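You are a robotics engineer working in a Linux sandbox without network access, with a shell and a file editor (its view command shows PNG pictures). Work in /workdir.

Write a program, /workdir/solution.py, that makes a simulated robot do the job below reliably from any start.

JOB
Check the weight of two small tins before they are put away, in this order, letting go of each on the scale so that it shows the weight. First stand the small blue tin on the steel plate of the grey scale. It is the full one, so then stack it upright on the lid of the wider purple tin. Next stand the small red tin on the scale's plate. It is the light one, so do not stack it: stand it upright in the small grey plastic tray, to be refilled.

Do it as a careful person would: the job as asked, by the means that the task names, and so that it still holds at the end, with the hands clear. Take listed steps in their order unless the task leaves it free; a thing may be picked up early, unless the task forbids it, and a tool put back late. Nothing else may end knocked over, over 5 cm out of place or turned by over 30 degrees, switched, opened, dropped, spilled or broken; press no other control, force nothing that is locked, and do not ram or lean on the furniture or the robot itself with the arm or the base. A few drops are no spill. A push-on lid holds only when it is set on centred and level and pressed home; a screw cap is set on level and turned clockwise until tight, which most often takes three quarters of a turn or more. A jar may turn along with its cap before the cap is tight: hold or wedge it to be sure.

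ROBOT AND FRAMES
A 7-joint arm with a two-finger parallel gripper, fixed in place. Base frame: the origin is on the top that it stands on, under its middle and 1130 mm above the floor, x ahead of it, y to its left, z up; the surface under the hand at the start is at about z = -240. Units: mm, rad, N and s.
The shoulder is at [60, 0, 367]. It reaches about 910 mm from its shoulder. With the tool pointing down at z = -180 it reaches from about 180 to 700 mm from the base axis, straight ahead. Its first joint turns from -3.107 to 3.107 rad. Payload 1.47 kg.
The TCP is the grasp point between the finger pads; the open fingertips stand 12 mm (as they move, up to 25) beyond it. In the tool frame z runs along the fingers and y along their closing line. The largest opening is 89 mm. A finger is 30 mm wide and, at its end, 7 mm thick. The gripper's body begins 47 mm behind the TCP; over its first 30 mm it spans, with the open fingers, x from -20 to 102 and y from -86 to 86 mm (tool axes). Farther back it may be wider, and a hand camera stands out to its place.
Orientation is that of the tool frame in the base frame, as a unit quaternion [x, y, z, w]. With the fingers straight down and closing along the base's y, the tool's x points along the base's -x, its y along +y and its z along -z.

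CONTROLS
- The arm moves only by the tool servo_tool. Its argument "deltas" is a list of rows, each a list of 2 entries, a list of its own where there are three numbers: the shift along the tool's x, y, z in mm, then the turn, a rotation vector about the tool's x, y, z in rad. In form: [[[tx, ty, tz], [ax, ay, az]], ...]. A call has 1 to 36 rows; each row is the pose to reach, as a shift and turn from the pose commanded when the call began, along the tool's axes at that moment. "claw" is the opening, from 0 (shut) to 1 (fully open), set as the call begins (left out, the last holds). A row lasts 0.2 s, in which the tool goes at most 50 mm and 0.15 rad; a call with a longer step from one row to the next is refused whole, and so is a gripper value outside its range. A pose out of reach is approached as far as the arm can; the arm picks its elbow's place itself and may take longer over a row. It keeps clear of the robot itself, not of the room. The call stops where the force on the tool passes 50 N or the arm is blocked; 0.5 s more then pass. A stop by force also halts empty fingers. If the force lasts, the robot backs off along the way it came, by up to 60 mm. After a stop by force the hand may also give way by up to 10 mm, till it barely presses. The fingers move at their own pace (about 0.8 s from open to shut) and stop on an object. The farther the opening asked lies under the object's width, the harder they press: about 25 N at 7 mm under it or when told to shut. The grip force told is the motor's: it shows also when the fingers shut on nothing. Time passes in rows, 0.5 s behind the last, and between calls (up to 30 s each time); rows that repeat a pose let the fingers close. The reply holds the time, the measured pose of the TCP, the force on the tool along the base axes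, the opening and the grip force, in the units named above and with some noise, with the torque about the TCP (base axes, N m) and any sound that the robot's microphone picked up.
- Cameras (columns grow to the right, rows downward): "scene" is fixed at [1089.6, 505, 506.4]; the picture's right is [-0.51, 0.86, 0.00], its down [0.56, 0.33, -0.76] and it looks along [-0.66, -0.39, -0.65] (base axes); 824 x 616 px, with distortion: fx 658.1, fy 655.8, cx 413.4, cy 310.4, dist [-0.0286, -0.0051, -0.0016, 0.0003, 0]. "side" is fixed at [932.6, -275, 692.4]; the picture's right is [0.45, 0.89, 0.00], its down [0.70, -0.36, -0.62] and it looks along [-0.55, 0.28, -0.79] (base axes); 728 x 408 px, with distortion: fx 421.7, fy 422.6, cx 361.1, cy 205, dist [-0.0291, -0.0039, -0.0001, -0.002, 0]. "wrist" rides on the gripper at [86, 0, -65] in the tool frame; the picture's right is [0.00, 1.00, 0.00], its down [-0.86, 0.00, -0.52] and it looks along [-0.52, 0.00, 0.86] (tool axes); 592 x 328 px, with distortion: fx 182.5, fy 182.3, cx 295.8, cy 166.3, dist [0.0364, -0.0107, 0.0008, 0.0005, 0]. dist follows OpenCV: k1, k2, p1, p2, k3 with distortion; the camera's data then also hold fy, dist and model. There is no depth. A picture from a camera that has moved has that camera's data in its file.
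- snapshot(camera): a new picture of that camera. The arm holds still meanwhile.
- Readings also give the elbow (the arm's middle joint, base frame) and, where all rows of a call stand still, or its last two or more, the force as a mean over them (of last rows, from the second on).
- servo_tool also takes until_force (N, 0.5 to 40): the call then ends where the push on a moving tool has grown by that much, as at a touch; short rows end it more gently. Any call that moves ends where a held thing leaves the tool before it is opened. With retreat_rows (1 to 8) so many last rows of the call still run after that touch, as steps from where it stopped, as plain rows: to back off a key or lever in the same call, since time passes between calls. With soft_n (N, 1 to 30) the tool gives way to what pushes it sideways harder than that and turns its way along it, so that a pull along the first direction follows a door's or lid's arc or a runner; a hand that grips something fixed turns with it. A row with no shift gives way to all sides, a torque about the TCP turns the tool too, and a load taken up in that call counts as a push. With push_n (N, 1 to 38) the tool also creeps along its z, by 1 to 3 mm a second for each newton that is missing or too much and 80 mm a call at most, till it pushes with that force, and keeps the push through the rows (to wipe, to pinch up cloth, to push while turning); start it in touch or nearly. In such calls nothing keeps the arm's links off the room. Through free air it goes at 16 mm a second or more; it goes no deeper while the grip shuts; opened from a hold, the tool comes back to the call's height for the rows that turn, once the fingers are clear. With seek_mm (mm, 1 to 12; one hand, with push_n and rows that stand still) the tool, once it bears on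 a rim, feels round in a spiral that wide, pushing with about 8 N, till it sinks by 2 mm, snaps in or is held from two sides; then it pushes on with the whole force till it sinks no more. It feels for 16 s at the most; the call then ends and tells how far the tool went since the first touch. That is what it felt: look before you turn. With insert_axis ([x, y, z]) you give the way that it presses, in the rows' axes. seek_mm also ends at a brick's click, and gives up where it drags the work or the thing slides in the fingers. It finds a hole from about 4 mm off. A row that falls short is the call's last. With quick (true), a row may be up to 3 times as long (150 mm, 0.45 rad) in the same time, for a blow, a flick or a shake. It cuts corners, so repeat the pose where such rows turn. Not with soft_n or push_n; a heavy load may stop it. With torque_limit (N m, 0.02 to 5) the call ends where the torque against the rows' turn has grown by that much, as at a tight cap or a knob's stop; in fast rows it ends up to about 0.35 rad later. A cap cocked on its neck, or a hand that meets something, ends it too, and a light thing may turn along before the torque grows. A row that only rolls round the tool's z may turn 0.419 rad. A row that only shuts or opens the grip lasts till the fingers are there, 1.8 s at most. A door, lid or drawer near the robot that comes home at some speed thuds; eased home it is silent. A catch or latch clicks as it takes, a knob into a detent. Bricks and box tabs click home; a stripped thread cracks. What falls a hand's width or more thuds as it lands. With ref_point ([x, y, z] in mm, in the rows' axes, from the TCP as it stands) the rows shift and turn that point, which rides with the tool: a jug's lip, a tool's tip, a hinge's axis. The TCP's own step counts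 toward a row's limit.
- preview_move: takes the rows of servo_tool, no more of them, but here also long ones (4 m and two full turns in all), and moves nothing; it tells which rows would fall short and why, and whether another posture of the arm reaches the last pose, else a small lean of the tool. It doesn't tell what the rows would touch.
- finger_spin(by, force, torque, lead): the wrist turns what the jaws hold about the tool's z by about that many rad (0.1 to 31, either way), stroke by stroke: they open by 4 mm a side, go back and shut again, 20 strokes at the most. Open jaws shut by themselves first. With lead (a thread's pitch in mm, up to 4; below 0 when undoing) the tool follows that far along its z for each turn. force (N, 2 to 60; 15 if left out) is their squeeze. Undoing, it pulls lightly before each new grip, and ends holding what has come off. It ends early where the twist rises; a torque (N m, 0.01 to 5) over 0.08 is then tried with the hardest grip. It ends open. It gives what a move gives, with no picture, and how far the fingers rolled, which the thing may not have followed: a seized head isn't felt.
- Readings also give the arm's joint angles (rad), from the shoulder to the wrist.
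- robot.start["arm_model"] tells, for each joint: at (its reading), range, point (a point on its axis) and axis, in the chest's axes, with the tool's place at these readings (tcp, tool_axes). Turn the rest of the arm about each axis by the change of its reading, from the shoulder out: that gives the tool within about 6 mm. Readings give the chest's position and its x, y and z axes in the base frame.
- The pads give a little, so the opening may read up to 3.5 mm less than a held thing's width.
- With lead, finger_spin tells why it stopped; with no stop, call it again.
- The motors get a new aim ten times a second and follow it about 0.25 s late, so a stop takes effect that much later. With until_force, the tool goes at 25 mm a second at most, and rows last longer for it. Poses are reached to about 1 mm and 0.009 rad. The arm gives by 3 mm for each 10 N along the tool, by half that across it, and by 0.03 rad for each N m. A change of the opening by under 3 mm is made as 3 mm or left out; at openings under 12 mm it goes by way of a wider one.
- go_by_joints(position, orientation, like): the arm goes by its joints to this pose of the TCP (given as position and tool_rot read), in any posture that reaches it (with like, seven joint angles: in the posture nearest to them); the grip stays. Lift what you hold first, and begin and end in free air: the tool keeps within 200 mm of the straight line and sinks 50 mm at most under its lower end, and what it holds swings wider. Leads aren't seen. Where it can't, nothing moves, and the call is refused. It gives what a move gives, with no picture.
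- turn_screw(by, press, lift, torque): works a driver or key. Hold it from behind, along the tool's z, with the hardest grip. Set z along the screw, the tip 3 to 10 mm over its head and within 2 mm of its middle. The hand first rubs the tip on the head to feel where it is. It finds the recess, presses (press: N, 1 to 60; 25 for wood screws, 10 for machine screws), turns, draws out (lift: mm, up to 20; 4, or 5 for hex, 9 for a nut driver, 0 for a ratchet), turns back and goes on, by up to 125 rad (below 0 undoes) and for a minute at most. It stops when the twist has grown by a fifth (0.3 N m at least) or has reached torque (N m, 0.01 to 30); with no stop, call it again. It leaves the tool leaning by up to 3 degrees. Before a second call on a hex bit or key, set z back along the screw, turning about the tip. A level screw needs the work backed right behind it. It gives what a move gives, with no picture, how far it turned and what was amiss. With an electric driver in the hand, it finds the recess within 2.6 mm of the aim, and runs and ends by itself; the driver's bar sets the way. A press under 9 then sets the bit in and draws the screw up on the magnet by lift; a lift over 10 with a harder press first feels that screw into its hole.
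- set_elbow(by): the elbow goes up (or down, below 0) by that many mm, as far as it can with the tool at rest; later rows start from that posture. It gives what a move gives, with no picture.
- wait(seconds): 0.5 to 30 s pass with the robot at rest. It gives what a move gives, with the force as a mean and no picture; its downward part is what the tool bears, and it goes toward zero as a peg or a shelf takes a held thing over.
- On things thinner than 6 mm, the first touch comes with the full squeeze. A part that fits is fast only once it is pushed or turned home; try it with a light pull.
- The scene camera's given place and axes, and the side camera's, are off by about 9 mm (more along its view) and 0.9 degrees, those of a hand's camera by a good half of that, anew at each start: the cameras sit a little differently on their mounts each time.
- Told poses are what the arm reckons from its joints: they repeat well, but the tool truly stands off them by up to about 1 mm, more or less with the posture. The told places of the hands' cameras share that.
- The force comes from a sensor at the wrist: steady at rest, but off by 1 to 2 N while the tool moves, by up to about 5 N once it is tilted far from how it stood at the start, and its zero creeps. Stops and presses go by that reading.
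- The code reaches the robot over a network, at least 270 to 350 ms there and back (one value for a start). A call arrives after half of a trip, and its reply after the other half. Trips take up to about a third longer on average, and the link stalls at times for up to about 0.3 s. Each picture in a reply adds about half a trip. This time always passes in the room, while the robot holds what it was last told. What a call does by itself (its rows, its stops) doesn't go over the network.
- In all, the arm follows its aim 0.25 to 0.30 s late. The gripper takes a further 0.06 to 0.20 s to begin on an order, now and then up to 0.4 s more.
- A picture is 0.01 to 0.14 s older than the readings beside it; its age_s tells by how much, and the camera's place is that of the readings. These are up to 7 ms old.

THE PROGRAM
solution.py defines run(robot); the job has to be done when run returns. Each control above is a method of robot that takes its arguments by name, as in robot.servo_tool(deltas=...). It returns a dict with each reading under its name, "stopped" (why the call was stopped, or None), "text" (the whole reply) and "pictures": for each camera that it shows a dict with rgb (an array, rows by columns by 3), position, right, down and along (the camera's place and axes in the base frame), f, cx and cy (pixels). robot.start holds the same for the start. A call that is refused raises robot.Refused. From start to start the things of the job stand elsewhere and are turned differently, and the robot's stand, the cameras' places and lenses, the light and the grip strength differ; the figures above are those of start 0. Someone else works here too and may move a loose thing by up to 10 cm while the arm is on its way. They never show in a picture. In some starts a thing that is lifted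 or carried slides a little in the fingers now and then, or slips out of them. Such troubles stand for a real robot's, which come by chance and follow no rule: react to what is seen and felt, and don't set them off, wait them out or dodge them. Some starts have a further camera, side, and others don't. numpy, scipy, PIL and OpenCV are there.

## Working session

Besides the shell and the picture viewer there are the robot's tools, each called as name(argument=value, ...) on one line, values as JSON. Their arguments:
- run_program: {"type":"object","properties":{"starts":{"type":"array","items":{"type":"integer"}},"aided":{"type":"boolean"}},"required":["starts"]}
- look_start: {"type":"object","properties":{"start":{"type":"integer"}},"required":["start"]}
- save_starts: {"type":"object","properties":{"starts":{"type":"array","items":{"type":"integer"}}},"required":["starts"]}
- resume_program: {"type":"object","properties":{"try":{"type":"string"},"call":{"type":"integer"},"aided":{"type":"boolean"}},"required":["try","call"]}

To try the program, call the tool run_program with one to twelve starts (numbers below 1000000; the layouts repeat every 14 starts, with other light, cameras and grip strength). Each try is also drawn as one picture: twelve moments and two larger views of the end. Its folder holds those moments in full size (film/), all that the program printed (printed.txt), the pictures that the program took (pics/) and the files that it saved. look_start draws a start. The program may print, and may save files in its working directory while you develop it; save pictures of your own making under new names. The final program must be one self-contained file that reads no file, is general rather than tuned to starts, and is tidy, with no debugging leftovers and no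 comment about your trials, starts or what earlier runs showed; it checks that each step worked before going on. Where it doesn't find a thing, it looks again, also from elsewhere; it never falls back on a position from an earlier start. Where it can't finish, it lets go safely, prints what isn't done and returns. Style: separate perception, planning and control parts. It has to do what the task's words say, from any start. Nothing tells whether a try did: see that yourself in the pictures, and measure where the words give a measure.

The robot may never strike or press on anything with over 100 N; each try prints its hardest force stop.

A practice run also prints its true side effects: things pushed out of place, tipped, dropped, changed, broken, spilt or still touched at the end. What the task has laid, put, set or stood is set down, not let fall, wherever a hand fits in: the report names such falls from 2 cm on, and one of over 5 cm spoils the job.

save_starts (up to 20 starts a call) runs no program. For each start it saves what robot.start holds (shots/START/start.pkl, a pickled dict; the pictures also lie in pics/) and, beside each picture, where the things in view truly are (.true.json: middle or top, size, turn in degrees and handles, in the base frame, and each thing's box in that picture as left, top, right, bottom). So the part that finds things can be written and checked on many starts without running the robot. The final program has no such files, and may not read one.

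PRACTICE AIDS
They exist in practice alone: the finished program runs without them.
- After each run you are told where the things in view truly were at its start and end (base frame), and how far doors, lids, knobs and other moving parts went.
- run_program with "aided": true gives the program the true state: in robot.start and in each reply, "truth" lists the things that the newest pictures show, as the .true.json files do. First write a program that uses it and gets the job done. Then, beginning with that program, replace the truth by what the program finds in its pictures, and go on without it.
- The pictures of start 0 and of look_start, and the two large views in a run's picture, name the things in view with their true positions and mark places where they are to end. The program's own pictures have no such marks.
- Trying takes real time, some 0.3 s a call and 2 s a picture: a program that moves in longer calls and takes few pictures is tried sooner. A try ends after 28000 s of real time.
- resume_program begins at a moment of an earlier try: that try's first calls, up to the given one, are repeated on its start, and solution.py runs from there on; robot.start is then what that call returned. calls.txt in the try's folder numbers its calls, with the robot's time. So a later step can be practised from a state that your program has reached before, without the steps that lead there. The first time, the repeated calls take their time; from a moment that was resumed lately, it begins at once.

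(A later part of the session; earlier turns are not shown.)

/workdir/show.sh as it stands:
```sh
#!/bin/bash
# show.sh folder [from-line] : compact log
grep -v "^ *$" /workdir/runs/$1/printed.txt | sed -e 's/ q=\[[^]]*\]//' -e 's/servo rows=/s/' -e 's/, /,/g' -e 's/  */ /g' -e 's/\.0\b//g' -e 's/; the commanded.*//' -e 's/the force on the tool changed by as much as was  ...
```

```bash
cd /workdir && cat src/f_plan.py src/g_arm.py src/h_job.py
```

```text
# ======================================================================================
# Planning
#
# A hand pose is an array (x, y, z, heading, lean): the TCP, the heading of the hand's
# camera side, and how far the fingers lean from straight down towards that heading.
# ======================================================================================

SHOULDER = np.array([60.0, 0.0, 367.0])
WRIST_REACH = 644.0
TURN_LIMIT = 2.8
TURNS = np.radians(np.arange(-160, 161, 10))
LEANS = np.radians([-16, -8, 0, 8, 15, 22, 28, 33])
BLOCKED = 1e4


def azimuth(points):
    """Heading of points as seen from the arm's first joint."""
    return np.arctan2(points[..., 1] - SHOULDER[1], points[..., 0] - SHOULDER[0])


def polar_pose(bearing, radius, z, turn, lean):
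    return np.r_[SHOULDER[:2] + radius * level(bearing)[:2], z, bearing + turn, lean]


def shifted(pose, shift):
    return pose + np.r_[shift, 0, 0]


def tool_axes(poses):
    """The tool's x, y and z axes, as columns."""
    out, lean = level(poses[..., 3]), poses[..., 4:]
    x, z = out * np.cos(lean) + UP * np.sin(lean), out * np.sin(lean) - UP * np.cos(lean)
    return np.stack([x, np.cross(z, x), z], -1)


def wrist_links(poses):
    """The middle of the arm's last link, and the centre of its wrist."""
    along, offset = tool_axes(poses)[..., 2], poses[..., :3] - SHOULDER
    outward = unit(offset - along * (offset * along).sum(-1, keepdims=True))
    return poses[..., :3] - 232 * along - 38 * outward, poses[..., :3] - 247 * along - 76 * outward


def strain(poses):
    """What poses cost the arm: little in an easy posture, BLOCKED out of reach."""
    stretch = np.linalg.norm(wrist_links(poses)[1] - SHOULDER, axis=-1)
    turn, lean = poses[..., 3] - azimuth(poses), poses[..., 4]
    cost = 2 * np.abs(turn) + 300 * (lean * np.sin(turn)) ** 2 + 25 * ramp(stretch, WRIST_REACH - 14, WRIST_REACH) ** 2
    return np.where((stretch > WRIST_REACH) | (np.abs(turn) > TURN_LIMIT + 0.1), BLOCKED, cost)


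def hand_balls(opening):
    """Balls that fill the hand, as rows (x, y, z, radius, clearance wanted) in the tool frame."""
    half, tip = opening / 2, fingertip(opening)
    side = [(x, half + 4, tip - 4, 4, 5) for x in (-11, 0, 11)]
    side += [(x, half + 7, z, 7, 6) for x in (-9, 9) for z in (tip - 14, -18)]
    side += [(0, half + 14, -37, 14, 9), (0, half + 26, -60, 16, 12), (0, 58, -82, 17, 14),
             (4, 28, -72, 25, 12), (0, 12, -115, 40, 18)]
    middle = [(4, 0, -72, 25, 12), (0, 0, -160, 42, 18), (0, 0, -200, 39, 18), (0, 0, -250, 39, 18),
              (-40, 0, -99, 22, 16), (0, -45, -165, 12, 16), (60, 0, -105, 17, 16), (93, 0, -80, 26, 16)]
    return np.r_[side, np.multiply(side, (1, -1, 1, 1, 1)), middle]


def tightness(room, poses, opening, without):
    """0 where the hand keeps all the clearances that it wants, 1 where it would touch something."""
    balls = hand_balls(opening)
    centres = poses[..., None, :3] + balls[:, :3] @ tool_axes(poses).swapaxes(-1, -2)
    centres = np.concatenate([centres, np.stack(wrist_links(poses), -2)], -2)
    radii, wanted = np.r_[balls[:, 3], 42, 52], np.r_[balls[:, 4], 20, 20]
    return np.maximum(1 - (room.gaps(centres, without) - radii) / wanted, 0).max(-1)


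def load_tightness(room, poses, held, without, wanted):
    """The same measure for the foot of a held tin."""
    foot = np.r_[ring(12) * held.shape.radius, np.zeros((1, 3))] - held.shape.lift * UP
    points = poses[..., None, :3] + held.world(foot) @ tool_axes(poses).swapaxes(-1, -2)
    return np.maximum(1 - room.gaps(points, without) / wanted, 0).max(-1)


def risk(tight):
    return np.where(tight > 1.15, BLOCKED, 250 * tight ** 2)


def holding_poses(centres, held, turns, lean):
    """Hand poses that bring a held tin's middle to each of these places with each of these turns."""
    poses = np.zeros((len(centres), len(turns), 5))
    poses[..., 3], poses[..., 4] = azimuth(centres)[:, None] + turns, lean
    poses[..., :3] = centres[:, None] - tool_axes(poses) @ held.centre
    return poses


def stance_costs(room, poses, shape):
    """What it costs to stand at these poses with the fingers open round a tin."""
    costs = strain(poses)
    free = costs < BLOCKED
    costs[free] += risk(tightness(room, poses[free], FULL_OPENING, [shape]))
    return costs


def release_options(room, held, target, lean):
    """Poses, by spot and turn, that set a held tin down on a target, with their costs."""
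    spots = target.shape.spots()
    centres = target.world(spots) + held.shape.lift * UP
    poses = holding_poses(centres, held, TURNS, lean)
    costs = stance_costs(room, poses, held.shape)
    lifted = shifted(poses[:, :1], 20 * UP)
    costs += risk(load_tightness(room, lifted, held, [held.shape, target.shape], 10))
    far = np.maximum(flat_distance(centres, SHOULDER) - 620, 0)
    return poses, costs + (0.3 * flat_distance(spots, 0) + 0.35 * far)[:, None]


def grips(shape):
    """Ways to hold an upright tin: the hand's lean, the tin in the tool frame, and what that costs."""
    for lean, depth, short in itertools.product(LEANS, (24, 16, 9, 3), (0, 8, 15)):
        under_palm = (shape.radius - short) * abs(np.sin(lean)) + depth * np.cos(lean) < 39
        if under_palm and (short == 0 or lean > 0.45):
            axes = tool_axes(np.array([0, 0, 0, 0, lean])).T
            held = Thing(axes @ [short, 0, depth - shape.lift], axes, shape)
            yield lean, held, 40 * lean ** 2 + 0.035 * (24 - depth) ** 2 + 1.5 * short


def plan_grasp(room, tin, target, now):
    """The pose in which to grip a standing tin so that it can also be set down on the target."""
    options = []
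    for lean, held, cost in grips(tin.shape):
        poses = holding_poses(tin.centre[None], held, TURNS, lean)[0]
        costs = cost + stance_costs(room, poses, tin.shape) + 2 * np.abs(poses[:, 3:] - now[3:]).sum(1)
        if costs.min() < min([BLOCKED] + [option[0] for option in options]):
            onward = release_options(room, held, target, lean)[1].min(0)
            costs += (onward + 8 * np.abs(TURNS[:, None] - TURNS)).min(1)
            options.append((costs.min(), poses[costs.argmin()]))
    cost, pose = min(options, key=lambda option: option[0], default=(BLOCKED, None))
    if cost >= BLOCKED:
        raise Trouble(f"no clear grip takes the {tin.shape.name} to the {target.shape.name}")
    return pose


def plan_release(room, held, target, now):
    """The pose in which a held tin stands on the target."""
    upright = np.arctan2(held.axes[0, 2], -held.axes[2, 2])
    options = []
    for slant in (0, -0.06, 0.06, -0.12, 0.12):
        poses, costs = release_options(room, held, target, upright + slant)
        costs += 3000 * slant ** 2 + 4 * np.abs(TURNS - (now[3] - azimuth(now)))
        rocker = held.shape.radius * abs(slant)
        options.append((costs.min(), shifted(poses.reshape(-1, 5)[costs.argmin()], rocker * UP)))
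    cost, pose = min(options, key=lambda option: option[0])
    if cost >= BLOCKED:
        raise Trouble(f"the {held.shape.name} cannot be set on the {target.shape.name} as it is held")
    return pose


def trace(waypoints, step, turn_step):
    """Poses along straight legs between waypoints, without the first, no more than a step apart."""
    poses = []
    for start, end in zip(waypoints[:-1], waypoints[1:]):
        leg = end - start
        count = int(max(np.linalg.norm(leg[:3]) / step, np.linalg.norm(leg[3:]) / turn_step)) + 1
        poses.append(np.linspace(start, end, count + 1)[1:])
    return np.concatenate(poses)


def crowding(room, poses, opening, held):
    """Tightness of the hand together with what it holds."""
    if held is None:
        return tightness(room, poses, opening, [])
    return np.maximum(tightness(room, poses, opening, [held.shape]), load_tightness(room, poses, held, [held.shape], 18))


def plan_path(room, start, goal, opening, held):
    """Waypoints that lead up, across on a short and low way that is clear, and down."""
    ways = [[start, goal]]
    for end, out in itertools.product((start, goal), ring(8)):
        ways.append([start, shifted(end, 120 * out), goal])
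    lengths = [flat_distance(way[1:], way[:-1]).sum() for way in ways]
    options = [(0.25 * length + rise, way, rise) for way, length in zip(ways, lengths) for rise in range(0, 400, 15)]
    unavoidable = min(crowding(room, np.array([start, goal]), opening, held).max(), 0.7)
    least, best = BLOCKED, None
    for cost, way, rise in sorted(options, key=lambda option: option[0]):
        if cost >= least:
            break
        across = np.array(way)
        across[:, 2] = max(start[2], goal[2]) + rise
        poses = trace([start, *across], 14, 0.1)[1:]
        poses = poses[poses[:, 2] > across[0, 2] - 1]
        cost += 4 * risk(max(crowding(room, poses, opening, held).max(initial=0) - unavoidable, 0))
        cost += BLOCKED * (strain(poses) >= BLOCKED).any()
        if cost < least:
            least, best = cost, [start, *across, goal]
    if best is None:
        raise Trouble("no clear path was found")
    return best


def plan_viewpoint(room, hover, opening, held, rise=0.0):
    """A clear pose near a hover from which the hand camera sees past a held tin to what lies below."""
    poses = np.array([shifted(hover, rise * UP - back * level(hover[3])) for back in (75, 55, 35, 15, 0)])
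    costs = risk(crowding(room, poses, opening, held)) + strain(poses) + 5 * np.arange(len(poses))
    return poses[costs.argmin()]


def sweep_poses(bearings, height):
    """Overlapping views of the bench, from changing sides so that they also true the camera."""
    stances = itertools.cycle([(590, 0, 0.3), (490, 0.9, 0.14), (590, 0, 0.3), (490, -0.9, 0.14)])
    return [polar_pose(bearing, radius, height, turn, lean) for bearing, (radius, turn, lean) in zip(bearings, stances)]


def poses_around(point, height):
    """Views that show a place and what stands round it."""
    bearing, radius = azimuth(point), np.clip(flat_distance(point, SHOULDER), 480, 700)
    return [polar_pose(bearing + aside, radius + out, height, 0, 0.3)
            for aside, out in ((0, -100), (-0.1, -20), (0, 30), (0.12, -20))]


# ======================================================================================
# Control: the arm
# ======================================================================================

class Arm:
    """The robot, commanded in hand poses."""

    ROWS = 24
    GRIP = 0.6

    def __init__(self, robot):
        self.robot, self.reading = robot, robot.start

    @property
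    def point(self):
        return np.array(self.reading["position"], float)

    @property
    def axes(self):
        return Rotation.from_quat(self.reading["tool_rot"]).as_matrix()

    @property
    def opening(self):
        return self.reading["opening"]

    @property
    def pose(self):
        axes, joints = self.axes, self.reading["joint angles"]
        about = azimuth(self.point) - joints[4] - joints[6]
        heading = about + wrap(np.arctan2(axes[0, 1], -axes[1, 1]) - about)
        return np.r_[self.point, heading, np.arctan2(axes[2, 0], -axes[2, 2])]

    @property
    def is_twisted(self):
        """Whether the elbow has swung far out to one side."""
        return abs(self.reading["joint angles"][2]) > 0.5

    def is_at(self, pose, distance, angle):
        turn = Rotation.from_matrix(self.axes.T @ tool_axes(pose)).magnitude()
        return np.linalg.norm(self.point - pose[:3]) < distance and turn < angle

    def move(self, waypoints, step):
        """Go through free air, and make sure of having arrived."""
        goal = waypoints[-1]
        for way in (waypoints, [goal]):
            stopped = self._follow(trace([self.pose, *way], step, 0.12))
            if stopped:
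                raise Trouble(f"a move was {stopped}")
            if self.is_at(goal, 2.0, 0.02):
                return
            if not self.is_at(goal, 25.0, 0.2):
                break
        if not self.is_at(goal, 5.0, 0.04):
            raise Trouble("the arm fell short of a pose")

    def feel(self, goal, force, gentle=0.0):
        """Go straight to a pose, more slowly over the last stretch; return whether a touch came first."""
        now = self.pose
        slow = shifted(goal, gentle * unit((now - goal)[:3]))
        poses = np.r_[trace([now, slow], 5, 0.02), trace([slow, goal], 2.5, 0.02)]
        return bool(self._follow(poses, until_force=force))

    def set_claw(self, claw):
        self._call("servo_tool", deltas=[[[0, 0, 0], [0, 0, 0]]], claw=claw)

    def wait(self, seconds):
        self._call("wait", seconds=seconds)

    def straighten(self, pose):
        """Go to a pose in free air by the joints, so as to end with the elbow up and the wrist untwisted."""
        like = [azimuth(pose), 0.5, 0, 2.0, 0, 0.4, azimuth(pose) - pose[3]]
        turn = Rotation.from_matrix(tool_axes(pose)).as_quat()
        self._call("go_by_joints", position=pose[:3].tolist(), orientation=turn.tolist(), like=np.array(like).tolist())

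    def _follow(self, poses, **options):
        for first in range(0, len(poses), self.ROWS):
            part = poses[first:first + self.ROWS]
            shifts = (part[:, :3] - self.point) @ self.axes
            turns = Rotation.from_matrix(self.axes.T @ tool_axes(part)).as_rotvec()
            stopped = self._call("servo_tool", deltas=np.stack([shifts, turns], 1).tolist(), **options)
            if stopped or not self.is_at(part[-1], 25.0, 0.2):
                return stopped
        return None

    def _call(self, control, **arguments):
        try:
            self.reading = getattr(self.robot, control)(**arguments)
        except self.robot.Refused as refusal:
            raise Trouble(f"{control} was refused: {refusal}") from refusal
        return self.reading["stopped"]


# ======================================================================================
# Control: the job
# ======================================================================================

STEPS = ((BLUE, SCALE), (BLUE, PURPLE), (RED, SCALE), (RED, TRAY))
SURVEY_HEIGHT = NOMINAL_BENCH + 410


class Job:
    """Carries out the steps, looking before each touch and checking after it."""

    def __init__(self, robot):
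        self.arm, self.eyes = Arm(robot), Eyes(robot)
        self.room = None
        self.held = None

    # Looking

    def look(self):
        return self.eyes.look(self.arm.reading)

    def views_from(self, poses):
        views = []
        for pose in poses:
            self.arm.move([pose], 45)
            views.append(self.look())
        return views

    def survey(self):
        """Look over the bench from high above: true the cameras, find the things and map the rest."""
        now = self.arm.pose
        self.arm.move([shifted(now, (SURVEY_HEIGHT + 60 - now[2]) * UP)], 45)
        poses = sweep_poses(np.linspace(1.05, -0.4, 8), SURVEY_HEIGHT)
        self.arm.straighten(shifted(poses[0], 60 * UP))
        views = self.views_from(poses)
        bench = true_cameras(views, self.eyes.first, NOMINAL_BENCH, Room.LOW, Room.HIGH)
        things = {shape: find_standing(shape, views + self.eyes.first, Room.LOW, Room.HIGH, bench) for shape in SHAPES}
        for shape, thing in things.items():
            if thing is None or thing.score < shape.sure:
                raise Trouble(f"the {shape.name} was not found")
        views += self.views_from(poses_around(things[TRAY].centre, SURVEY_HEIGHT))
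        self.room = Room(bench, obstacle_points(views, bench, Room.LOW, Room.HIGH), things.values())

    def in_hand(self):
        """The held tin in the base frame."""
        return Thing(self.held.shape, self.arm.point + self.arm.axes @ self.held.centre, self.arm.axes @ self.held.axes)

    def spot(self, shape, view, reach=130):
        """Look for a thing round its last known place; note it and return how far it has moved, else None."""
        known = self.room.things[shape]
        covers = [self.room.things[tin] for tin in (BLUE, RED) if self.room.carrier(self.room.things[tin]) is shape]
        if self.held:
            covers = [tin for tin in covers if tin.shape is not self.held.shape] + [self.in_hand()]
        found = find_near(known, [without_things(view, covers)], self.room.supports(shape), reach)
        if found is None:
            return None
        self.room.note(found)
        return np.linalg.norm(found.centre - known.centre)

    def locate(self, shape):
        """Find a thing again, from here or else from elsewhere; return whether it is seen in place from here."""
        moved = self.spot(shape, self.look())
        if moved is not None:
            return moved < 12
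        for pose in poses_around(self.room.things[shape].centre, self.room.bench + 230):
            self.travel(pose)
            if self.spot(shape, self.look(), 200) is not None:
                return False
        raise Trouble(f"the {shape.name} is no longer to be seen")

    # Moving

    def travel(self, goal):
        path = plan_path(self.room, self.arm.pose, goal, self.arm.opening, self.held)
        self.arm.move(path[1:], 25 if self.held else 45)

    def approach(self, goal):
        """Take the empty hand to a pose. Wide turns swing the elbow out, so they are made by the joints, up high."""
        now = self.arm.pose
        if self.arm.is_twisted or abs(goal[3] - azimuth(goal) - now[3] + azimuth(now)) > 1.0:
            bearing = np.clip(azimuth(now), -0.2, 1.0)
            self.travel(polar_pose(bearing, 540, SURVEY_HEIGHT, now[3] - azimuth(now), 0))
            self.arm.straighten(polar_pose(bearing, 540, SURVEY_HEIGHT, goal[3] - azimuth(goal), 0))
        self.travel(goal)

    def hover_over(self, pose, thing):
        """The pose straight above, with the fingers or the held tin clear of a thing."""
        top = thing.centre[2] + thing.shape.top
        if self.held is None:
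            return shifted(pose, (top + 45 - pose[2]) * UP)
        foot = pose[2] + (tool_axes(pose) @ self.held.centre)[2] - self.held.shape.lift
        return shifted(pose, (max(top + 25, self.room.bench + 65) - foot) * UP)

    def has_tin(self):
        return 64 < self.arm.opening < 80

    # Handling

    def pick(self, shape, target):
        things = self.room.things
        for _ in range(5):
            grasp = plan_grasp(self.room, things[shape], things[target], self.arm.pose)
            self.approach(self.hover_over(grasp, things[shape]))
            if self.locate(shape):
                break
        else:
            raise Trouble(f"the {shape.name} is never where it was last seen")
        tin = things[shape]
        grasp = plan_grasp(self.room, tin, things[target], self.arm.pose)
        self.travel(self.hover_over(grasp, tin))
        if self.arm.feel(grasp, 6):
            raise Trouble(f"the hand met something on its way down to the {shape.name}")
        self.arm.set_claw(Arm.GRIP)
        if not self.has_tin():
            raise Trouble(f"the fingers did not close on the {shape.name}")
        self.held = Thing(shape, (tin.centre - self.arm.point) @ self.arm.axes * [1, 0, 1], self.arm.axes.T @ tin.axes)
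        lift = max(25, self.room.bench + 65 - (tin.centre[2] - shape.lift))
        self.arm.move([shifted(self.arm.pose, lift * UP)], 15)

    def place(self, target):
        things, shape = self.room.things, self.held.shape
        for _ in range(5):
            hover = self.hover_over(plan_release(self.room, self.held, things[target], self.arm.pose), things[target])
            self.travel(plan_viewpoint(self.room, hover, self.arm.opening, self.held))
            self.check_hold(self.look())
            if self.locate(target):
                break
        else:
            raise Trouble(f"the {target.name} is never where it was last seen")
        release = plan_release(self.room, self.held, things[target], self.arm.pose)
        hover = self.hover_over(release, things[target])
        self.travel(hover)
        self.check_hold(self.look())
        release = plan_release(self.room, self.held, things[target], self.arm.pose)
        hover = self.hover_over(release, things[target])
        self.travel(hover)
        touched = self.arm.feel(shifted(release, -9 * UP), 4, gentle=18)
        if not touched or not self.has_tin() or self.arm.point[2] > release[2] + 7:
            raise Trouble(f"the {shape.name} did not meet the {target.name} where it should")
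        tin = self.in_hand()
        self.arm.set_claw(1.0)
        self.held = None
        self.room.note(Thing(shape, np.r_[tin.centre[:2], things[target].centre[2] + target.seat + shape.lift], np.eye(3)))
        self.arm.move([self.hover_over(self.arm.pose, things[shape])], 15)

    def check_hold(self, view):
        held = find_held(self.held, view, self.arm.point, self.arm.axes) if self.has_tin() else None
        if held is None:
            raise Trouble(f"the {self.held.shape.name} is no longer seen in the hand")
        self.held = held

    def transfer(self, shape, target):
        self.pick(shape, target)
        self.place(target)
        self.arm.wait(2.0 if target is SCALE else 0.5)
        self.locate(shape)
        if self.room.carrier(self.room.things[shape]) is not target:
            raise Trouble(f"the {shape.name} does not stand on the {target.name}")


def run(robot):
    job = Job(robot)
    try:
        job.survey()
        for shape, target in STEPS:
            job.transfer(shape, target)
            print(f"Done: the {shape.name} stands on the {target.name}.")
        job.arm.move([shifted(job.arm.pose, 120 * UP)], 30)
    except Trouble as trouble:
        print(f"Not finished: {trouble}.")
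```

```bash
cd /workdir && cat dev/logger.py dev/common.py dev/u8.py dev/u13.py
```

```text
# ---- development logging (not part of the final program) ----
import pickle as _pickle, time as _time, traceback as _tb
np.set_printoptions(precision=2, suppress=True, linewidth=200)
_LOG = []; _TRUTH = {}
_SHORT = {'tin of metal polish': 'blue', 'tin of valve compound': 'red', 'tin of car wax': 'purple', 'screw tray': 'tray', 'scale pan': 'scale'}
def _fmt(x):
    if isinstance(x, Thing):
        return '%s c=%s ax=%s hd=%.0f s=%.2f' % (x.shape.name, x.centre.round(1), x.axes[:, 2].round(2), np.degrees(np.arctan2(x.axes[1, 0], x.axes[0, 0])), x.score)
    if isinstance(x, np.ndarray) and x.shape == (5,):
        return '%s turn %.0f lean %.0f' % (x[:3].round(1), np.degrees(x[3] - azimuth(x)), np.degrees(x[4]))
    if isinstance(x, list): return ' > '.join(_fmt(y) for y in x[1:-1])
    return str(x)
class _Spy:
    def __init__(s, robot):
        s._r = robot; s.start = robot.start; s.Refused = robot.Refused; s.n = 0
        _LOG.append(('start', {}, s._plain(robot.start))); s._truth(robot.start)
    def _plain(s, r):
        d = {k: v for k, v in dict(r).items() if k != 'pictures'}
        d['pictures'] = {c: {k: (cv2.imencode('.png', np.ascontiguousarray(v))[1] if k == 'rgb' else v) for k, v in dict(p).items()} for c, p in (r.get('pictures') or {}).items()}
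        return d
    def _truth(s, r):
        for t in r.get('truth') or []:
            if t['name'] in _SHORT and ('centre' in t or t['name'] in ('scale pan', 'screw tray')):
                c = (tuple(t.get('centre', t.get('top'))), t.get('tilt'))
                old = _TRUTH.get(t['name'])
                if old is None or np.abs(np.subtract(old[0][:2], c[0][:2])).max() > 1.5 or old[1] != c[1] and None not in (old[1], c[1]):
                    print('      TRUTH', _SHORT[t['name']], c, t.get('yaw')); _TRUTH[t['name']] = c
    def __getattr__(s, name):
        def call(**k):
            s.n += 1
            r = getattr(s._r, name)(**k)
            _LOG.append((name, k, s._plain(r)))
            if name == 'snapshot': print(' %d snap %s' % (s.n, k['camera']))
            else: print(' %d %s rows=%s %s t=%s p=%s F=%s op=%s/%s q=%s %s' % (s.n, name[:5], len(k.get('deltas', [])), {a: b for a, b in k.items() if a in ('claw', 'until_force')} or '', r.get('time'), r.get('position'), r.get('contact_force'), r.get('opening'), r.get('grasp_force'), np.round(r.get('joint angles'), 2), r.get('stopped') or ''))
            s._truth(r)
            return r
        return call
def _traced(name):
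    f = globals()[name]
    def g(*a, **k):
        t = _time.process_time()
        try: out = f(*a, **k)
        except Trouble as e:
            print('   #', name, 'TROUBLE', e); raise
        print('   #', name, '%.1fs' % (_time.process_time() - t), _fmt(out) if name != 'obstacle_points' else len(out)); return out
    globals()[name] = g
for _n in ('find_near', 'find_held', 'plan_grasp', 'plan_release', 'plan_path', 'true_cameras', 'obstacle_points', 'find_fallen', 'find_anywhere', 'plan_righting'):
    if _n in globals(): _traced(_n)
_room_init = Room.__init__
def _init(self, bench, points, things):
    things = list(things)
    for t in things: print('   # survey', _fmt(t))
    _pickle.dump((bench, points.astype(np.float32), [(t.shape.name, t.centre, t.axes) for t in things]), open('room.pkl', 'wb'))
    _room_init(self, bench, points, things)
Room.__init__ = _init
_eyes_init = Eyes.__init__; _EYES = []
def _einit(self, robot):
    _eyes_init(self, robot); _EYES.append(self)
Eyes.__init__ = _einit
_run = run
def run(robot):
    try: _run(_Spy(robot))
    except Exception: print(_tb.format_exc())
    finally:
        _pickle.dump((_LOG, _EYES[0].mounts), open('log.pkl', 'wb')); print(' ' * 2500)
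import sys,pickle,time,json,glob,os,types
import numpy as np,cv2
np.set_printoptions(precision=2,suppress=True,linewidth=160)
S=types.ModuleType('S');sys.modules['S']=S
exec(compile(''.join(open(f).read() for f in sorted(glob.glob('/workdir/src/[a-z]_*.py'))),'solution','exec'),S.__dict__)
from scipy.spatial.transform import Rotation
NAMES={'scale':'scale pan','tray':'screw tray','purple tin':'tin of car wax','blue tin':'tin of metal polish','red tin':'tin of valve compound'}
def mkview(c,p,rd,mounts):
    v=S.View(c,p,mounts[c]);v.tcp=np.array(rd['position']);v.R=Rotation.from_quat(rd['tool_rot']).as_matrix()
    if c=='wrist':
        for sg in (-1,1):
            v.hide(v.tcp+np.r_[S.box_corners((-18,sg*42,-50),(18,sg*56,15)),S.box_corners((-18,sg*42,-60),(18,sg*88,-35))]@v.R.T,6)
        v.hide(v.tcp+S.box_corners((-20,-60,-60),(22,60,-45))@v.R.T,6)
    return v
def truth(s):
    th={}
    for f in glob.glob(f'shots/{s}/pics/*.true.json'):
        for t in json.load(open(f))['things']: th[t['name']]=t
    return th
def load(s,run=None):
    L=pickle.load(open(f'runs/{run}_start{s}/log.pkl','rb')) if run else []
    st=pickle.load(open(f'shots/{s}/start.pkl','rb'))
    mounts={n:np.zeros(6) for n in ('wrist','scene','side')};V={}
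    for tag,d in [('start',st)]+L:
        for c,p in d['pictures'].items(): V[tag if tag!='start' else 'start_'+c]=mkview(c,p,d.get('reading',d),mounts)
    return V,mounts,truth(s)
def err(th,T):
    if th is None: return '   none   '
    t=T[NAMES[th.shape.name]];c=np.array(t.get('centre',t.get('top')))
    return '%.2f/%5.1f'%(th.score,np.linalg.norm((th.centre-c)[:2]))
def cal(s,run):
    V,m,T=load(s,run);mm,bench=pickle.load(open(f'dev/c{run}_{s}.pkl','rb'))
    for k in m: m[k][:]=mm[k]
    return V,bench,T
def tthing(sh,T):
    t=T[NAMES[sh.name]];c=np.array(t.get('centre',t.get('top')),float);c[2]=-240+sh.lift
    return S.Thing(c,S.spun(np.radians(t['yaw'])),sh)
def crop(v,things,size=150,zoom=3,cols=((0,255,0),(255,0,255),(255,255,0))):
    c=v.project(things[0].centre);o=np.round(c).astype(int)-size//2
    M=np.array([[zoom,0,-o[0]*zoom+(zoom-1)/2],[0,zoom,-o[1]*zoom+(zoom-1)/2]],float)
    im=cv2.warpAffine(v.rgb,M,(size*zoom,size*zoom),flags=cv2.INTER_CUBIC)
    for th,col in zip(things,cols):
        eye=v.placed()[0]
        for p in th.shape.patches:
            if p.cue in('step','fall'):
                w=th.world(p.points);f=((eye-w)*(p.normals@th.axes.T)).sum(1)>0
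                for q in v.project(w[f]):
                    cv2.circle(im,tuple(np.round(M@np.r_[q,1]).astype(int).tolist()),1,col,-1)
    return im
def savegrid(ims,cols,name):
    while len(ims)%cols: ims.append(np.zeros_like(ims[0]))
    cv2.imwrite(name,np.vstack([np.hstack(ims[i:i+cols]) for i in range(0,len(ims),cols)])[...,::-1])
def heightmap(room,box=((150,-480),(900,620)),sc=2.5):
    lo,hi=np.array(box,float);n=((hi-lo)/sc).astype(int);H=np.zeros(n)
    p=room.points;p=p[((p[:,:2]>lo)&(p[:,:2]<hi-sc)).all(1)];c=((p[:,:2]-lo)/sc).astype(int)
    np.maximum.at(H,(c[:,0],c[:,1]),p[:,2]-room.bench)
    im=cv2.applyColorMap(np.uint8(np.clip(np.sqrt(H/380),0,1)*255),cv2.COLORMAP_TURBO)[...,::-1].copy();im[H==0]=0
    for t in room.things.values():
        o=(t.world(t.shape.outline)[:,:2]-lo)/sc
        cv2.polylines(im,[cv2.convexHull(np.round(o[:,::-1]).astype(np.int32))],True,(255,255,255),1)
    return im[::-1,::-1]
def replay(folder):
    """views (with final mounts) and readings of a logged run: list of (n, view, reading)"""
    log,mounts=pickle.load(open(folder+'/log.pkl','rb'));out=[];rd=None
    for n,(name,k,r) in enumerate(log):
        if 'tool_rot' in r: rd=r
        for c,p in r['pictures'].items():
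            p=dict(p);p['rgb']=cv2.imdecode(p['rgb'],cv2.IMREAD_COLOR)
            v=S.View(c,p,mounts[c])
            if c=='wrist':
                if n==0: hand=S.tool_frame(r).within(v.told)
                v.hand=hand.carried_by(v.told);S.hide_hand(v,rd['opening'])
            v.n=n;v.reading=rd;v.truth={t['name']:t for t in r.get('truth') or []};out.append(v)
    return out
def loadroom(folder):
    bench,pts,th=pickle.load(open(folder+'/room.pkl','rb'));sh={s.name:s for s in S.SHAPES}
    return S.Room(bench,pts.astype(float),[S.Thing(c,a,sh[n]) for n,c,a in th])
from common import *
# offline planning test on the 005 surveys
def fmt(x): return '%s turn %.0f lean %.0f' % (x[:3].round(0), np.degrees(x[3] - S.azimuth(x)), np.degrees(x[4]))
for s in map(int,sys.argv[1:]):
    V,bench,T=cal(s,'005');fn=f'dev/pts005_{s}.npy'
    if not os.path.exists(fn):
        t=time.time();np.save(fn,S.obstacle_points([v for k,v in V.items() if k.startswith('v')],bench,S.Room.LOW,S.Room.HIGH));print('stereo',time.time()-t)
    room=S.Room(bench,np.load(fn),[tthing(sh,T) for sh in S.SHAPES])
    now=S.polar_pose(0,550,170,0,.3);print('==',s,len(room.points))
    for sh,tg in S.STEPS:
        t=time.time();tin=room.things[sh]
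        g=S.plan_grasp(room,tin,room.things[tg],now);R=S.tool_axes(g)
        held=S.Thing(sh,(tin.centre-g[:3])@R,R.T@tin.axes);t1=time.time()
        r=S.plan_release(room,held,room.things[tg],g);t2=time.time()
        a=S.shifted(g,[0,0,max(25,bench+65-tin.centre[2]+sh.lift)]);tt=room.things[tg]
        b=S.shifted(r,[0,0,max(tt.centre[2]+tg.top+25,bench+65)-tt.centre[2]-tg.seat])
        vp=S.plan_viewpoint(room,b,73,held)
        p=S.plan_path(room,a,vp,73,held);t3=time.time()
        c=r[:3]+S.tool_axes(r)@held.centre
        print(sh.name[:4],tg.name[:5],fmt(g),'d%.0f'%(tin.centre[2]+sh.lift-g[2]),'t%.2f'%S.tightness(room,g,89,[sh]),'->',fmt(r),'t%.2f'%S.tightness(room,r,89,[sh]),'off',tt.local(c)[:2].round(),'back %.0f'%S.flat_distance(vp,b),'vias',len(p)-4,'rise %.0f'%(p[1][2]-max(a[2],b[2])),'(%.1f %.1f %.1f)'%(t1-t,t2-t1,t3-t2))
        room.note(S.Thing(sh,c,np.eye(3)));now=b
from common import *
for s in map(int,sys.argv[1:]):
    V=[v for v in replay(f'runs/007_start{s}') if 0<v.n<27]
    b=pickle.load(open(f'runs/007_start{s}/room.pkl','rb'))[0]
    bare,pts=S.stereo_points(V,b,S.Room.LOW,S.Room.HIGH);np.save(f'dev/bare{s}.npy',bare)
    room=loadroom(f'runs/007_start{s}')
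    box=((-100,-600),(1000,800));im=heightmap(room,box,sc=2).copy()
    lo=np.array(box[0]);n=np.array([110,140]);C=np.zeros(n);c=((bare[:,:2]-lo)/10).astype(int);ok=((c>=0)&(c<n)).all(1);np.add.at(C,tuple(c[ok].T),1)
    C=cv2.resize(C[::-1,::-1],None,fx=5,fy=5,interpolation=cv2.INTER_NEAREST)
    z=im.sum(2)==0;im[z]=np.clip(C[z]*3,0,120)[:,None]
    cv2.imwrite(f'pics/hm{s}.png',im[...,::-1])
```

View /workdir/start0/pics/000_scene.png

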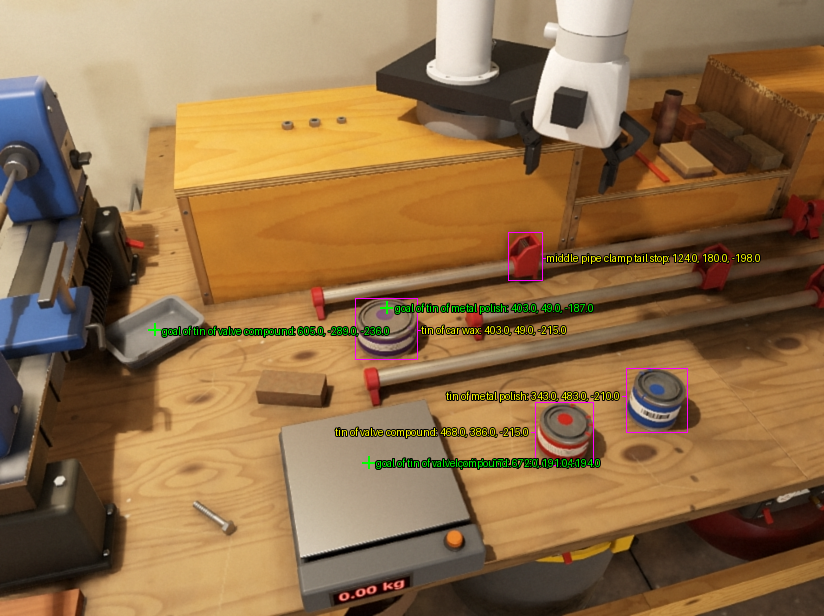

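```bash
cd /workdir && ls runs runs/007_start9 runs/007_start9/film && ./show.sh 007_start0 | sed -n 1,140p
```

```text
runs:
002_start3
003_start3
004_start0
004_start11
004_start2
004_start4
004_start7
004_start8
005_start0
005_start11
005_start6
005_start7
005_start8
005_start9
006_start0
006_start11
006_start3
006_start6
006_start7
006_start8
007_start0
007_start9

runs/007_start9:
calls.txt
film
film.png
log.pkl
pics
printed.txt
room.pkl
solution.py

runs/007_start9/film:
00_0s.png
01_6s.png
02_13s.png
03_13s.png
04_19s.png
05_26s.png
06_62s.png
07_68s.png
08_105s.png
09_105s.png
10_114s.png
11_120s.png
 TRUTH blue ((343,483,-210),0) -20
 TRUTH scale ((672,191,-194),None) 135
 TRUTH purple ((403,49,-215),0) -135
 TRUTH red ((468,386,-215),0) -149
 TRUTH tray ((605,-289,-236),None) 167
 1 s3 t=1.4 p=[349.8,295.5,229.9] F=[0.1,-0.2,-0.2] op=88.7/0 
 2 go_by rows=0 t=5 p=[353.4,512.2,229.6] F=[0,0,0.1] op=88.7/0 
 3 s2 t=6.2 p=[354.7,510.9,170.4] F=[0.2,0,0.4] op=88.7/0.1 
 4 snap wrist
 5 s6 t=8.9 p=[385.5,366.2,169.9] F=[0.3,0.4,0.1] op=88.7/0.2 
 6 snap wrist
 7 s10 t=12.2 p=[534.7,350.5,170.8] F=[0,0.1,-0.1] op=88.7/0.1 
 8 snap wrist
 9 s10 t=15.5 p=[506.2,203.4,170] F=[-0.1,0.2,-0.1] op=88.7/0.2 
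 10 snap wrist
 11 s6 t=18 p=[635.4,129.2,170.4] F=[0.2,0.5,-0.1] op=88.7/0 
 12 snap wrist
 13 s6 t=20.6 p=[549.6,7.1,169.4] F=[-0.1,-0.1,-0.3] op=88.7/0 
 14 snap wrist
 15 s10 t=24.1 p=[639,-113.7,171] F=[0,0.2,-0.1] op=88.7/0.1 
 16 snap wrist
 17 s10 t=27.5 p=[511.4,-189.9,169] F=[-0.1,0.1,-0.1] op=88.7/0.1 
 18 snap wrist
 # true_cameras 8.7s -240.6241808772064
 19 s7 t=60.2 p=[516.1,-242.4,170.9] F=[-0.1,0.2,-0.2] op=88.7/0.2 
 20 snap wrist
 21 s3 t=62.1 p=[556.4,-331,168.6] F=[0.1,0.3,0.1] op=88.7/0.1 
 22 snap wrist
 23 s2 t=64.6 p=[630.2,-303.4,170.6] F=[-0.1,0.2,-0.1] op=88.7/0 
 24 snap wrist
 25 s2 t=67.1 p=[617.6,-214.9,170.6] F=[0,0.1,-0.2] op=88.7/0 
 26 snap wrist
 # obstacle_points 42.3s 138853
 # survey scale c=[ 672.1 190.2 -194.6] ax=[0. 0. 1.] hd=135 s=0.90
 # survey tray c=[ 604.6 -288.9 -210.6] ax=[0. 0. 1.] hd=167 s=0.78
 # survey purple tin c=[ 403.2 49.2 -215.6] ax=[0. 0. 1.] hd=0 s=0.63
 # survey blue tin c=[ 342.9 483.6 -210.6] ax=[0. 0. 1.] hd=0 s=0.75
 # survey red tin c=[ 468.6 387. -215.6] ax=[0. 0. 1.] hd=0 s=0.71
 # plan_grasp 0.7s [ 342.9 483.6 -204.6] turn 0 lean 0
 # plan_path 0.0s [ 617.6 -214.9 170.6] turn -0 lean 17 > [ 589.2 -107.3 170.6] turn -0 lean 0
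 27 s5 t=99.6 p=[588.6,-107,169.6] F=[-0.1,-0.1,0.1] op=88.7/0.1 
 28 go_by rows=0 t=101.3 p=[589.6,-107.8,170.3] F=[-0.2,-0.3,-0.1] op=88.7/0.1 
 # plan_path 0.0s [ 589.6 -107.8 170.3] turn 0 lean 0 > [342.9 483.6 170.3] turn 0 lean 0
 29 s23 t=106.8 p=[341.4,483.7,-135] F=[-0.5,-0.3,-0.1] op=88.7/0 
 30 snap wrist
 # find_near 0.8s blue tin c=[ 343.4 482.1 -210.6] ax=[0. 0. 1.] hd=0 s=0.77
 # plan_grasp 0.3s [ 343.4 482.1 -204.6] turn 0 lean 0
 # plan_path 0.0s [ 341.4 483.7 -135. ] turn -0 lean -0 > [ 343.4 482.1 -135. ] turn 0 lean 0
 31 s3 t=109.9 p=[344.9,482.5,-135.2] F=[-0.4,-0.1,0] op=88.7/0.1 
 32 s15 {'until_force': 6} t=113.7 p=[343.3,482.9,-204.9] F=[-0.1,-0.1,0.1] op=88.7/0 
 33 s1 {'claw': 0.6} t=115.1 p=[343,482.8,-204.7] F=[-0.5,-1.4,1.6] op=72.8/25.2 
 34 s5 t=117.7 p=[342.7,483,-139.5] F=[-0.5,-0.1,-2.3] op=72.8/25.3 
 # plan_release 0.1s [ 654.5 190.3 -158.7] turn 0 lean 0
 # plan_path 0.0s [ 342.7 483. -133.7] turn 0 lean 0 > [ 583.1 167.5 -133.7] turn 0 lean 0
 35 s18 t=122.2 p=[583.6,167.7,-134] F=[-0.1,-0.1,-2.4] op=72.8/24.9 
 TRUTH blue ((584,168,-139),0) -62
 36 snap wrist
 # find_held 0.2s blue tin c=[-14.1 -0.3 41.7] ax=[-0.44 -0. -0.9 ] hd=62 s=0.80
 37 snap wrist
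 # find_near 0.3s scale c=[ 671.6 191.1 -194.6] ax=[0. 0. 1.] hd=136 s=0.77
 # plan_release 0.1s [ 622.7 192.3 -133.3] turn 159 lean -26
 # plan_path 0.0s [583.6 167.7 -93.3] turn 0 lean 0 > [622.7 192.3 -93.3] turn 159 lean -26
 38 s24 t=129.4 p=[619,190,-93.1] F=[-0.2,-0.2,-2.1] op=72/24.8 
 TRUTH blue ((622,189,-106),25) 86
 39 s3 t=131 p=[622.9,192.5,-109.3] F=[-0.3,0.4,-2.4] op=72/23.9 
 TRUTH blue ((627,192,-122),27) 99
 40 snap wrist
 # find_held 0.2s blue tin c=[-1.5 1.9 21.1] ax=[-0.08 -0.01 -1. ] hd=60 s=0.75
 # plan_release 0.1s [ 650.4 189. -143.7] turn 160 lean -4
 # plan_path 0.0s [ 622.9 192.5 -109.3] turn 159 lean -26 > [ 650.4 189. -109.3] turn 160 lean -4
 41 s6 t=133.8 p=[651.3,188.7,-118.5] F=[-0.1,-0.1,-2.1] op=72/24.7 
 TRUTH blue ((650,189,-132),6) 101
 42 s12 {'until_force': 4} t=137.2 p=[650,189.6,-147.9] F=[-0.2,-0.1,-1.7] op=72/25.1 stopped in row 12: TOUCH
 TRUTH blue ((649,190,-162),4) 101
 43 s1 {'claw': 1} t=138.7 p=[649.9,189.6,-147.9] F=[-0.3,-0.2,-0.1] op=88.7/0.1 
 TRUTH blue ((651,190,-165),0) 101
 44 s4 t=140.3 p=[649.7,189,-90] F=[0,-0.1,-0.2] op=88.7/0 
 45 wait rows=0 t=143.1 p=[650.1,189.3,-89.9] F=[-0.2,-0.4,-0.1] op=88.7/0.1 
 46 snap wrist
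 # find_near 0.7s blue tin c=[ 651. 191.4 -164.6] ax=[0. 0. 1.] hd=0 s=0.69
Done: the blue tin stands on the scale.
 # plan_grasp 0.1s [ 651. 191.4 -158.6] turn 0 lean 0
 # plan_path 0.0s [650.1 189.3 170. ] turn 160 lean -4 > [574.2 164.9 170. ] turn 160 lean 0
 47 s9 t=147 p=[573.6,166.1,169.6] F=[-0.2,-0.4,-0.2] op=88.7/0 
 48 go_by rows=0 t=150.7 p=[574.1,165.8,170.1] F=[-0.3,-0.2,-0.1] op=88.7/0.1 
 # plan_path 0.0s [574.1 165.8 170.1] turn -0 lean 0 > [651. 191.4 170.1] turn 0 lean 0
 49 s9 t=154.1 p=[651.6,190,-89.4] F=[-0.6,-0.3,-0.1] op=88.7/0 
 50 snap wrist
 # find_near 1.0s blue tin c=[ 650.6 189.6 -164.6] ax=[0. 0. 1.] hd=0 s=0.73
 # plan_grasp 0.1s [ 650.6 189.6 -158.6] turn 0 lean 0
 # plan_path 0.0s [651.6 190. -89.4] turn 0 lean -0 > [650.6 189.6 -89.4] turn 0 lean 0
 51 s3 t=157.9 p=[649.3,189.4,-89.9] F=[-0.4,-0.1,0.3] op=88.7/0.2 
 52 s15 {'until_force': 6} t=161.8 p=[650.6,188.8,-158.5] F=[-0.4,-0.4,0.3] op=88.7/0 
 53 s1 {'claw': 0.6} t=163.2 p=[650.6,188.9,-158.2] F=[-0.4,-0.1,0.7] op=73.5/25 
 54 s2 t=164.6 p=[650.9,189.2,-134] F=[-0.3,-0.3,-2.2] op=73.5/25.5 
 TRUTH blue ((651,189,-140),1) 101
 # plan_release 0.0s [ 403.1 49.2 -154.2] turn 0 lean -0
 # plan_path 0.0s [ 650.9 189.2 -129.2] turn -0 lean 0 > [ 328.8 38.5 -129.2] turn 0 lean -0
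 55 s17 t=168.8 p=[328.5,37.9,-126.9] F=[-0.5,-0.1,-2.6] op=73.5/25.2 
 TRUTH blue ((328,38,-133),0) 92
 56 s1 t=169.9 p=[329.9,38.5,-129.8] F=[-0.6,0,-2.3] op=73.5/25.4 
 TRUTH blue ((330,39,-136),0) 92
 57 snap wrist
 # find_held 0.2s blue tin c=[-11.3 0.5 32.8] ax=[-0.4 -0.01 -0.92] hd=19 s=0.70
 58 snap wrist
 # find_near 0.2s purple tin c=[ 402.9 48.4 -215.6] ax=[0. 0. 1.] hd=0 s=0.75
 # plan_release 0.0s [ 426.1 52.1 -135.1] turn -0 lean -24
 # plan_path 0.0s [ 329.9 38.5 -110.1] turn 0 lean -0 > [ 426.1 52.1 -110.1] turn -0 lean -24
 59 s6 t=173.3 p=[425.5,51.9,-109.9] F=[-0.2,-0.4,-2.7] op=72.4/23.8 
 TRUTH blue ((424,52,-117),23) 88
 60 snap wrist
 # find_held 0.2s blue tin c=[-7.5 -2.3 34.1] ax=[-0.42 0.05 -0.91] hd=19 s=0.67
 # plan_release 0.0s [ 424.1 49. -132.8] turn 0 lean -25
 # plan_path 0.0s [ 425.5 51.9 -107.8] turn -0 lean -23 > [ 424.1 49. -107.8] turn 0 lean -25
 61 s3 t=175.5 p=[424.6,49.1,-107.9] F=[-0.4,-0.4,-2.2] op=72.4/25.2 
 TRUTH blue ((423,49,-115),24) 88
 62 s12 {'until_force': 4} t=179 p=[423.1,49.4,-140.1] F=[-0.5,-0.4,-2.4] op=72.4/25.3 stopped in row 12: TOUCH
 63 s1 {'claw': 1} t=180.2 p=[423.4,49.4,-140.3] F=[-0.4,-0.4,-0.2] op=88.7/0.1 
 TRUTH blue ((421,53,-160),0) 83
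 64 s4 t=181.9 p=[422.9,49.5,-86] F=[-0.5,-0.6,-0.1] op=88.7/0.1 
 65 wait rows=0 t=183.2 p=[423.6,49.4,-86.1] F=[-0.3,-0.5,0.1] op=88.7/0.1 
 66 snap wrist
 # find_near 0.8s blue tin c=[ 419.7 51.6 -160.6] ax=[0. 0. 1.] hd=0 s=0.74
Not finished: the blue tin does not stand on the purple tin.
```

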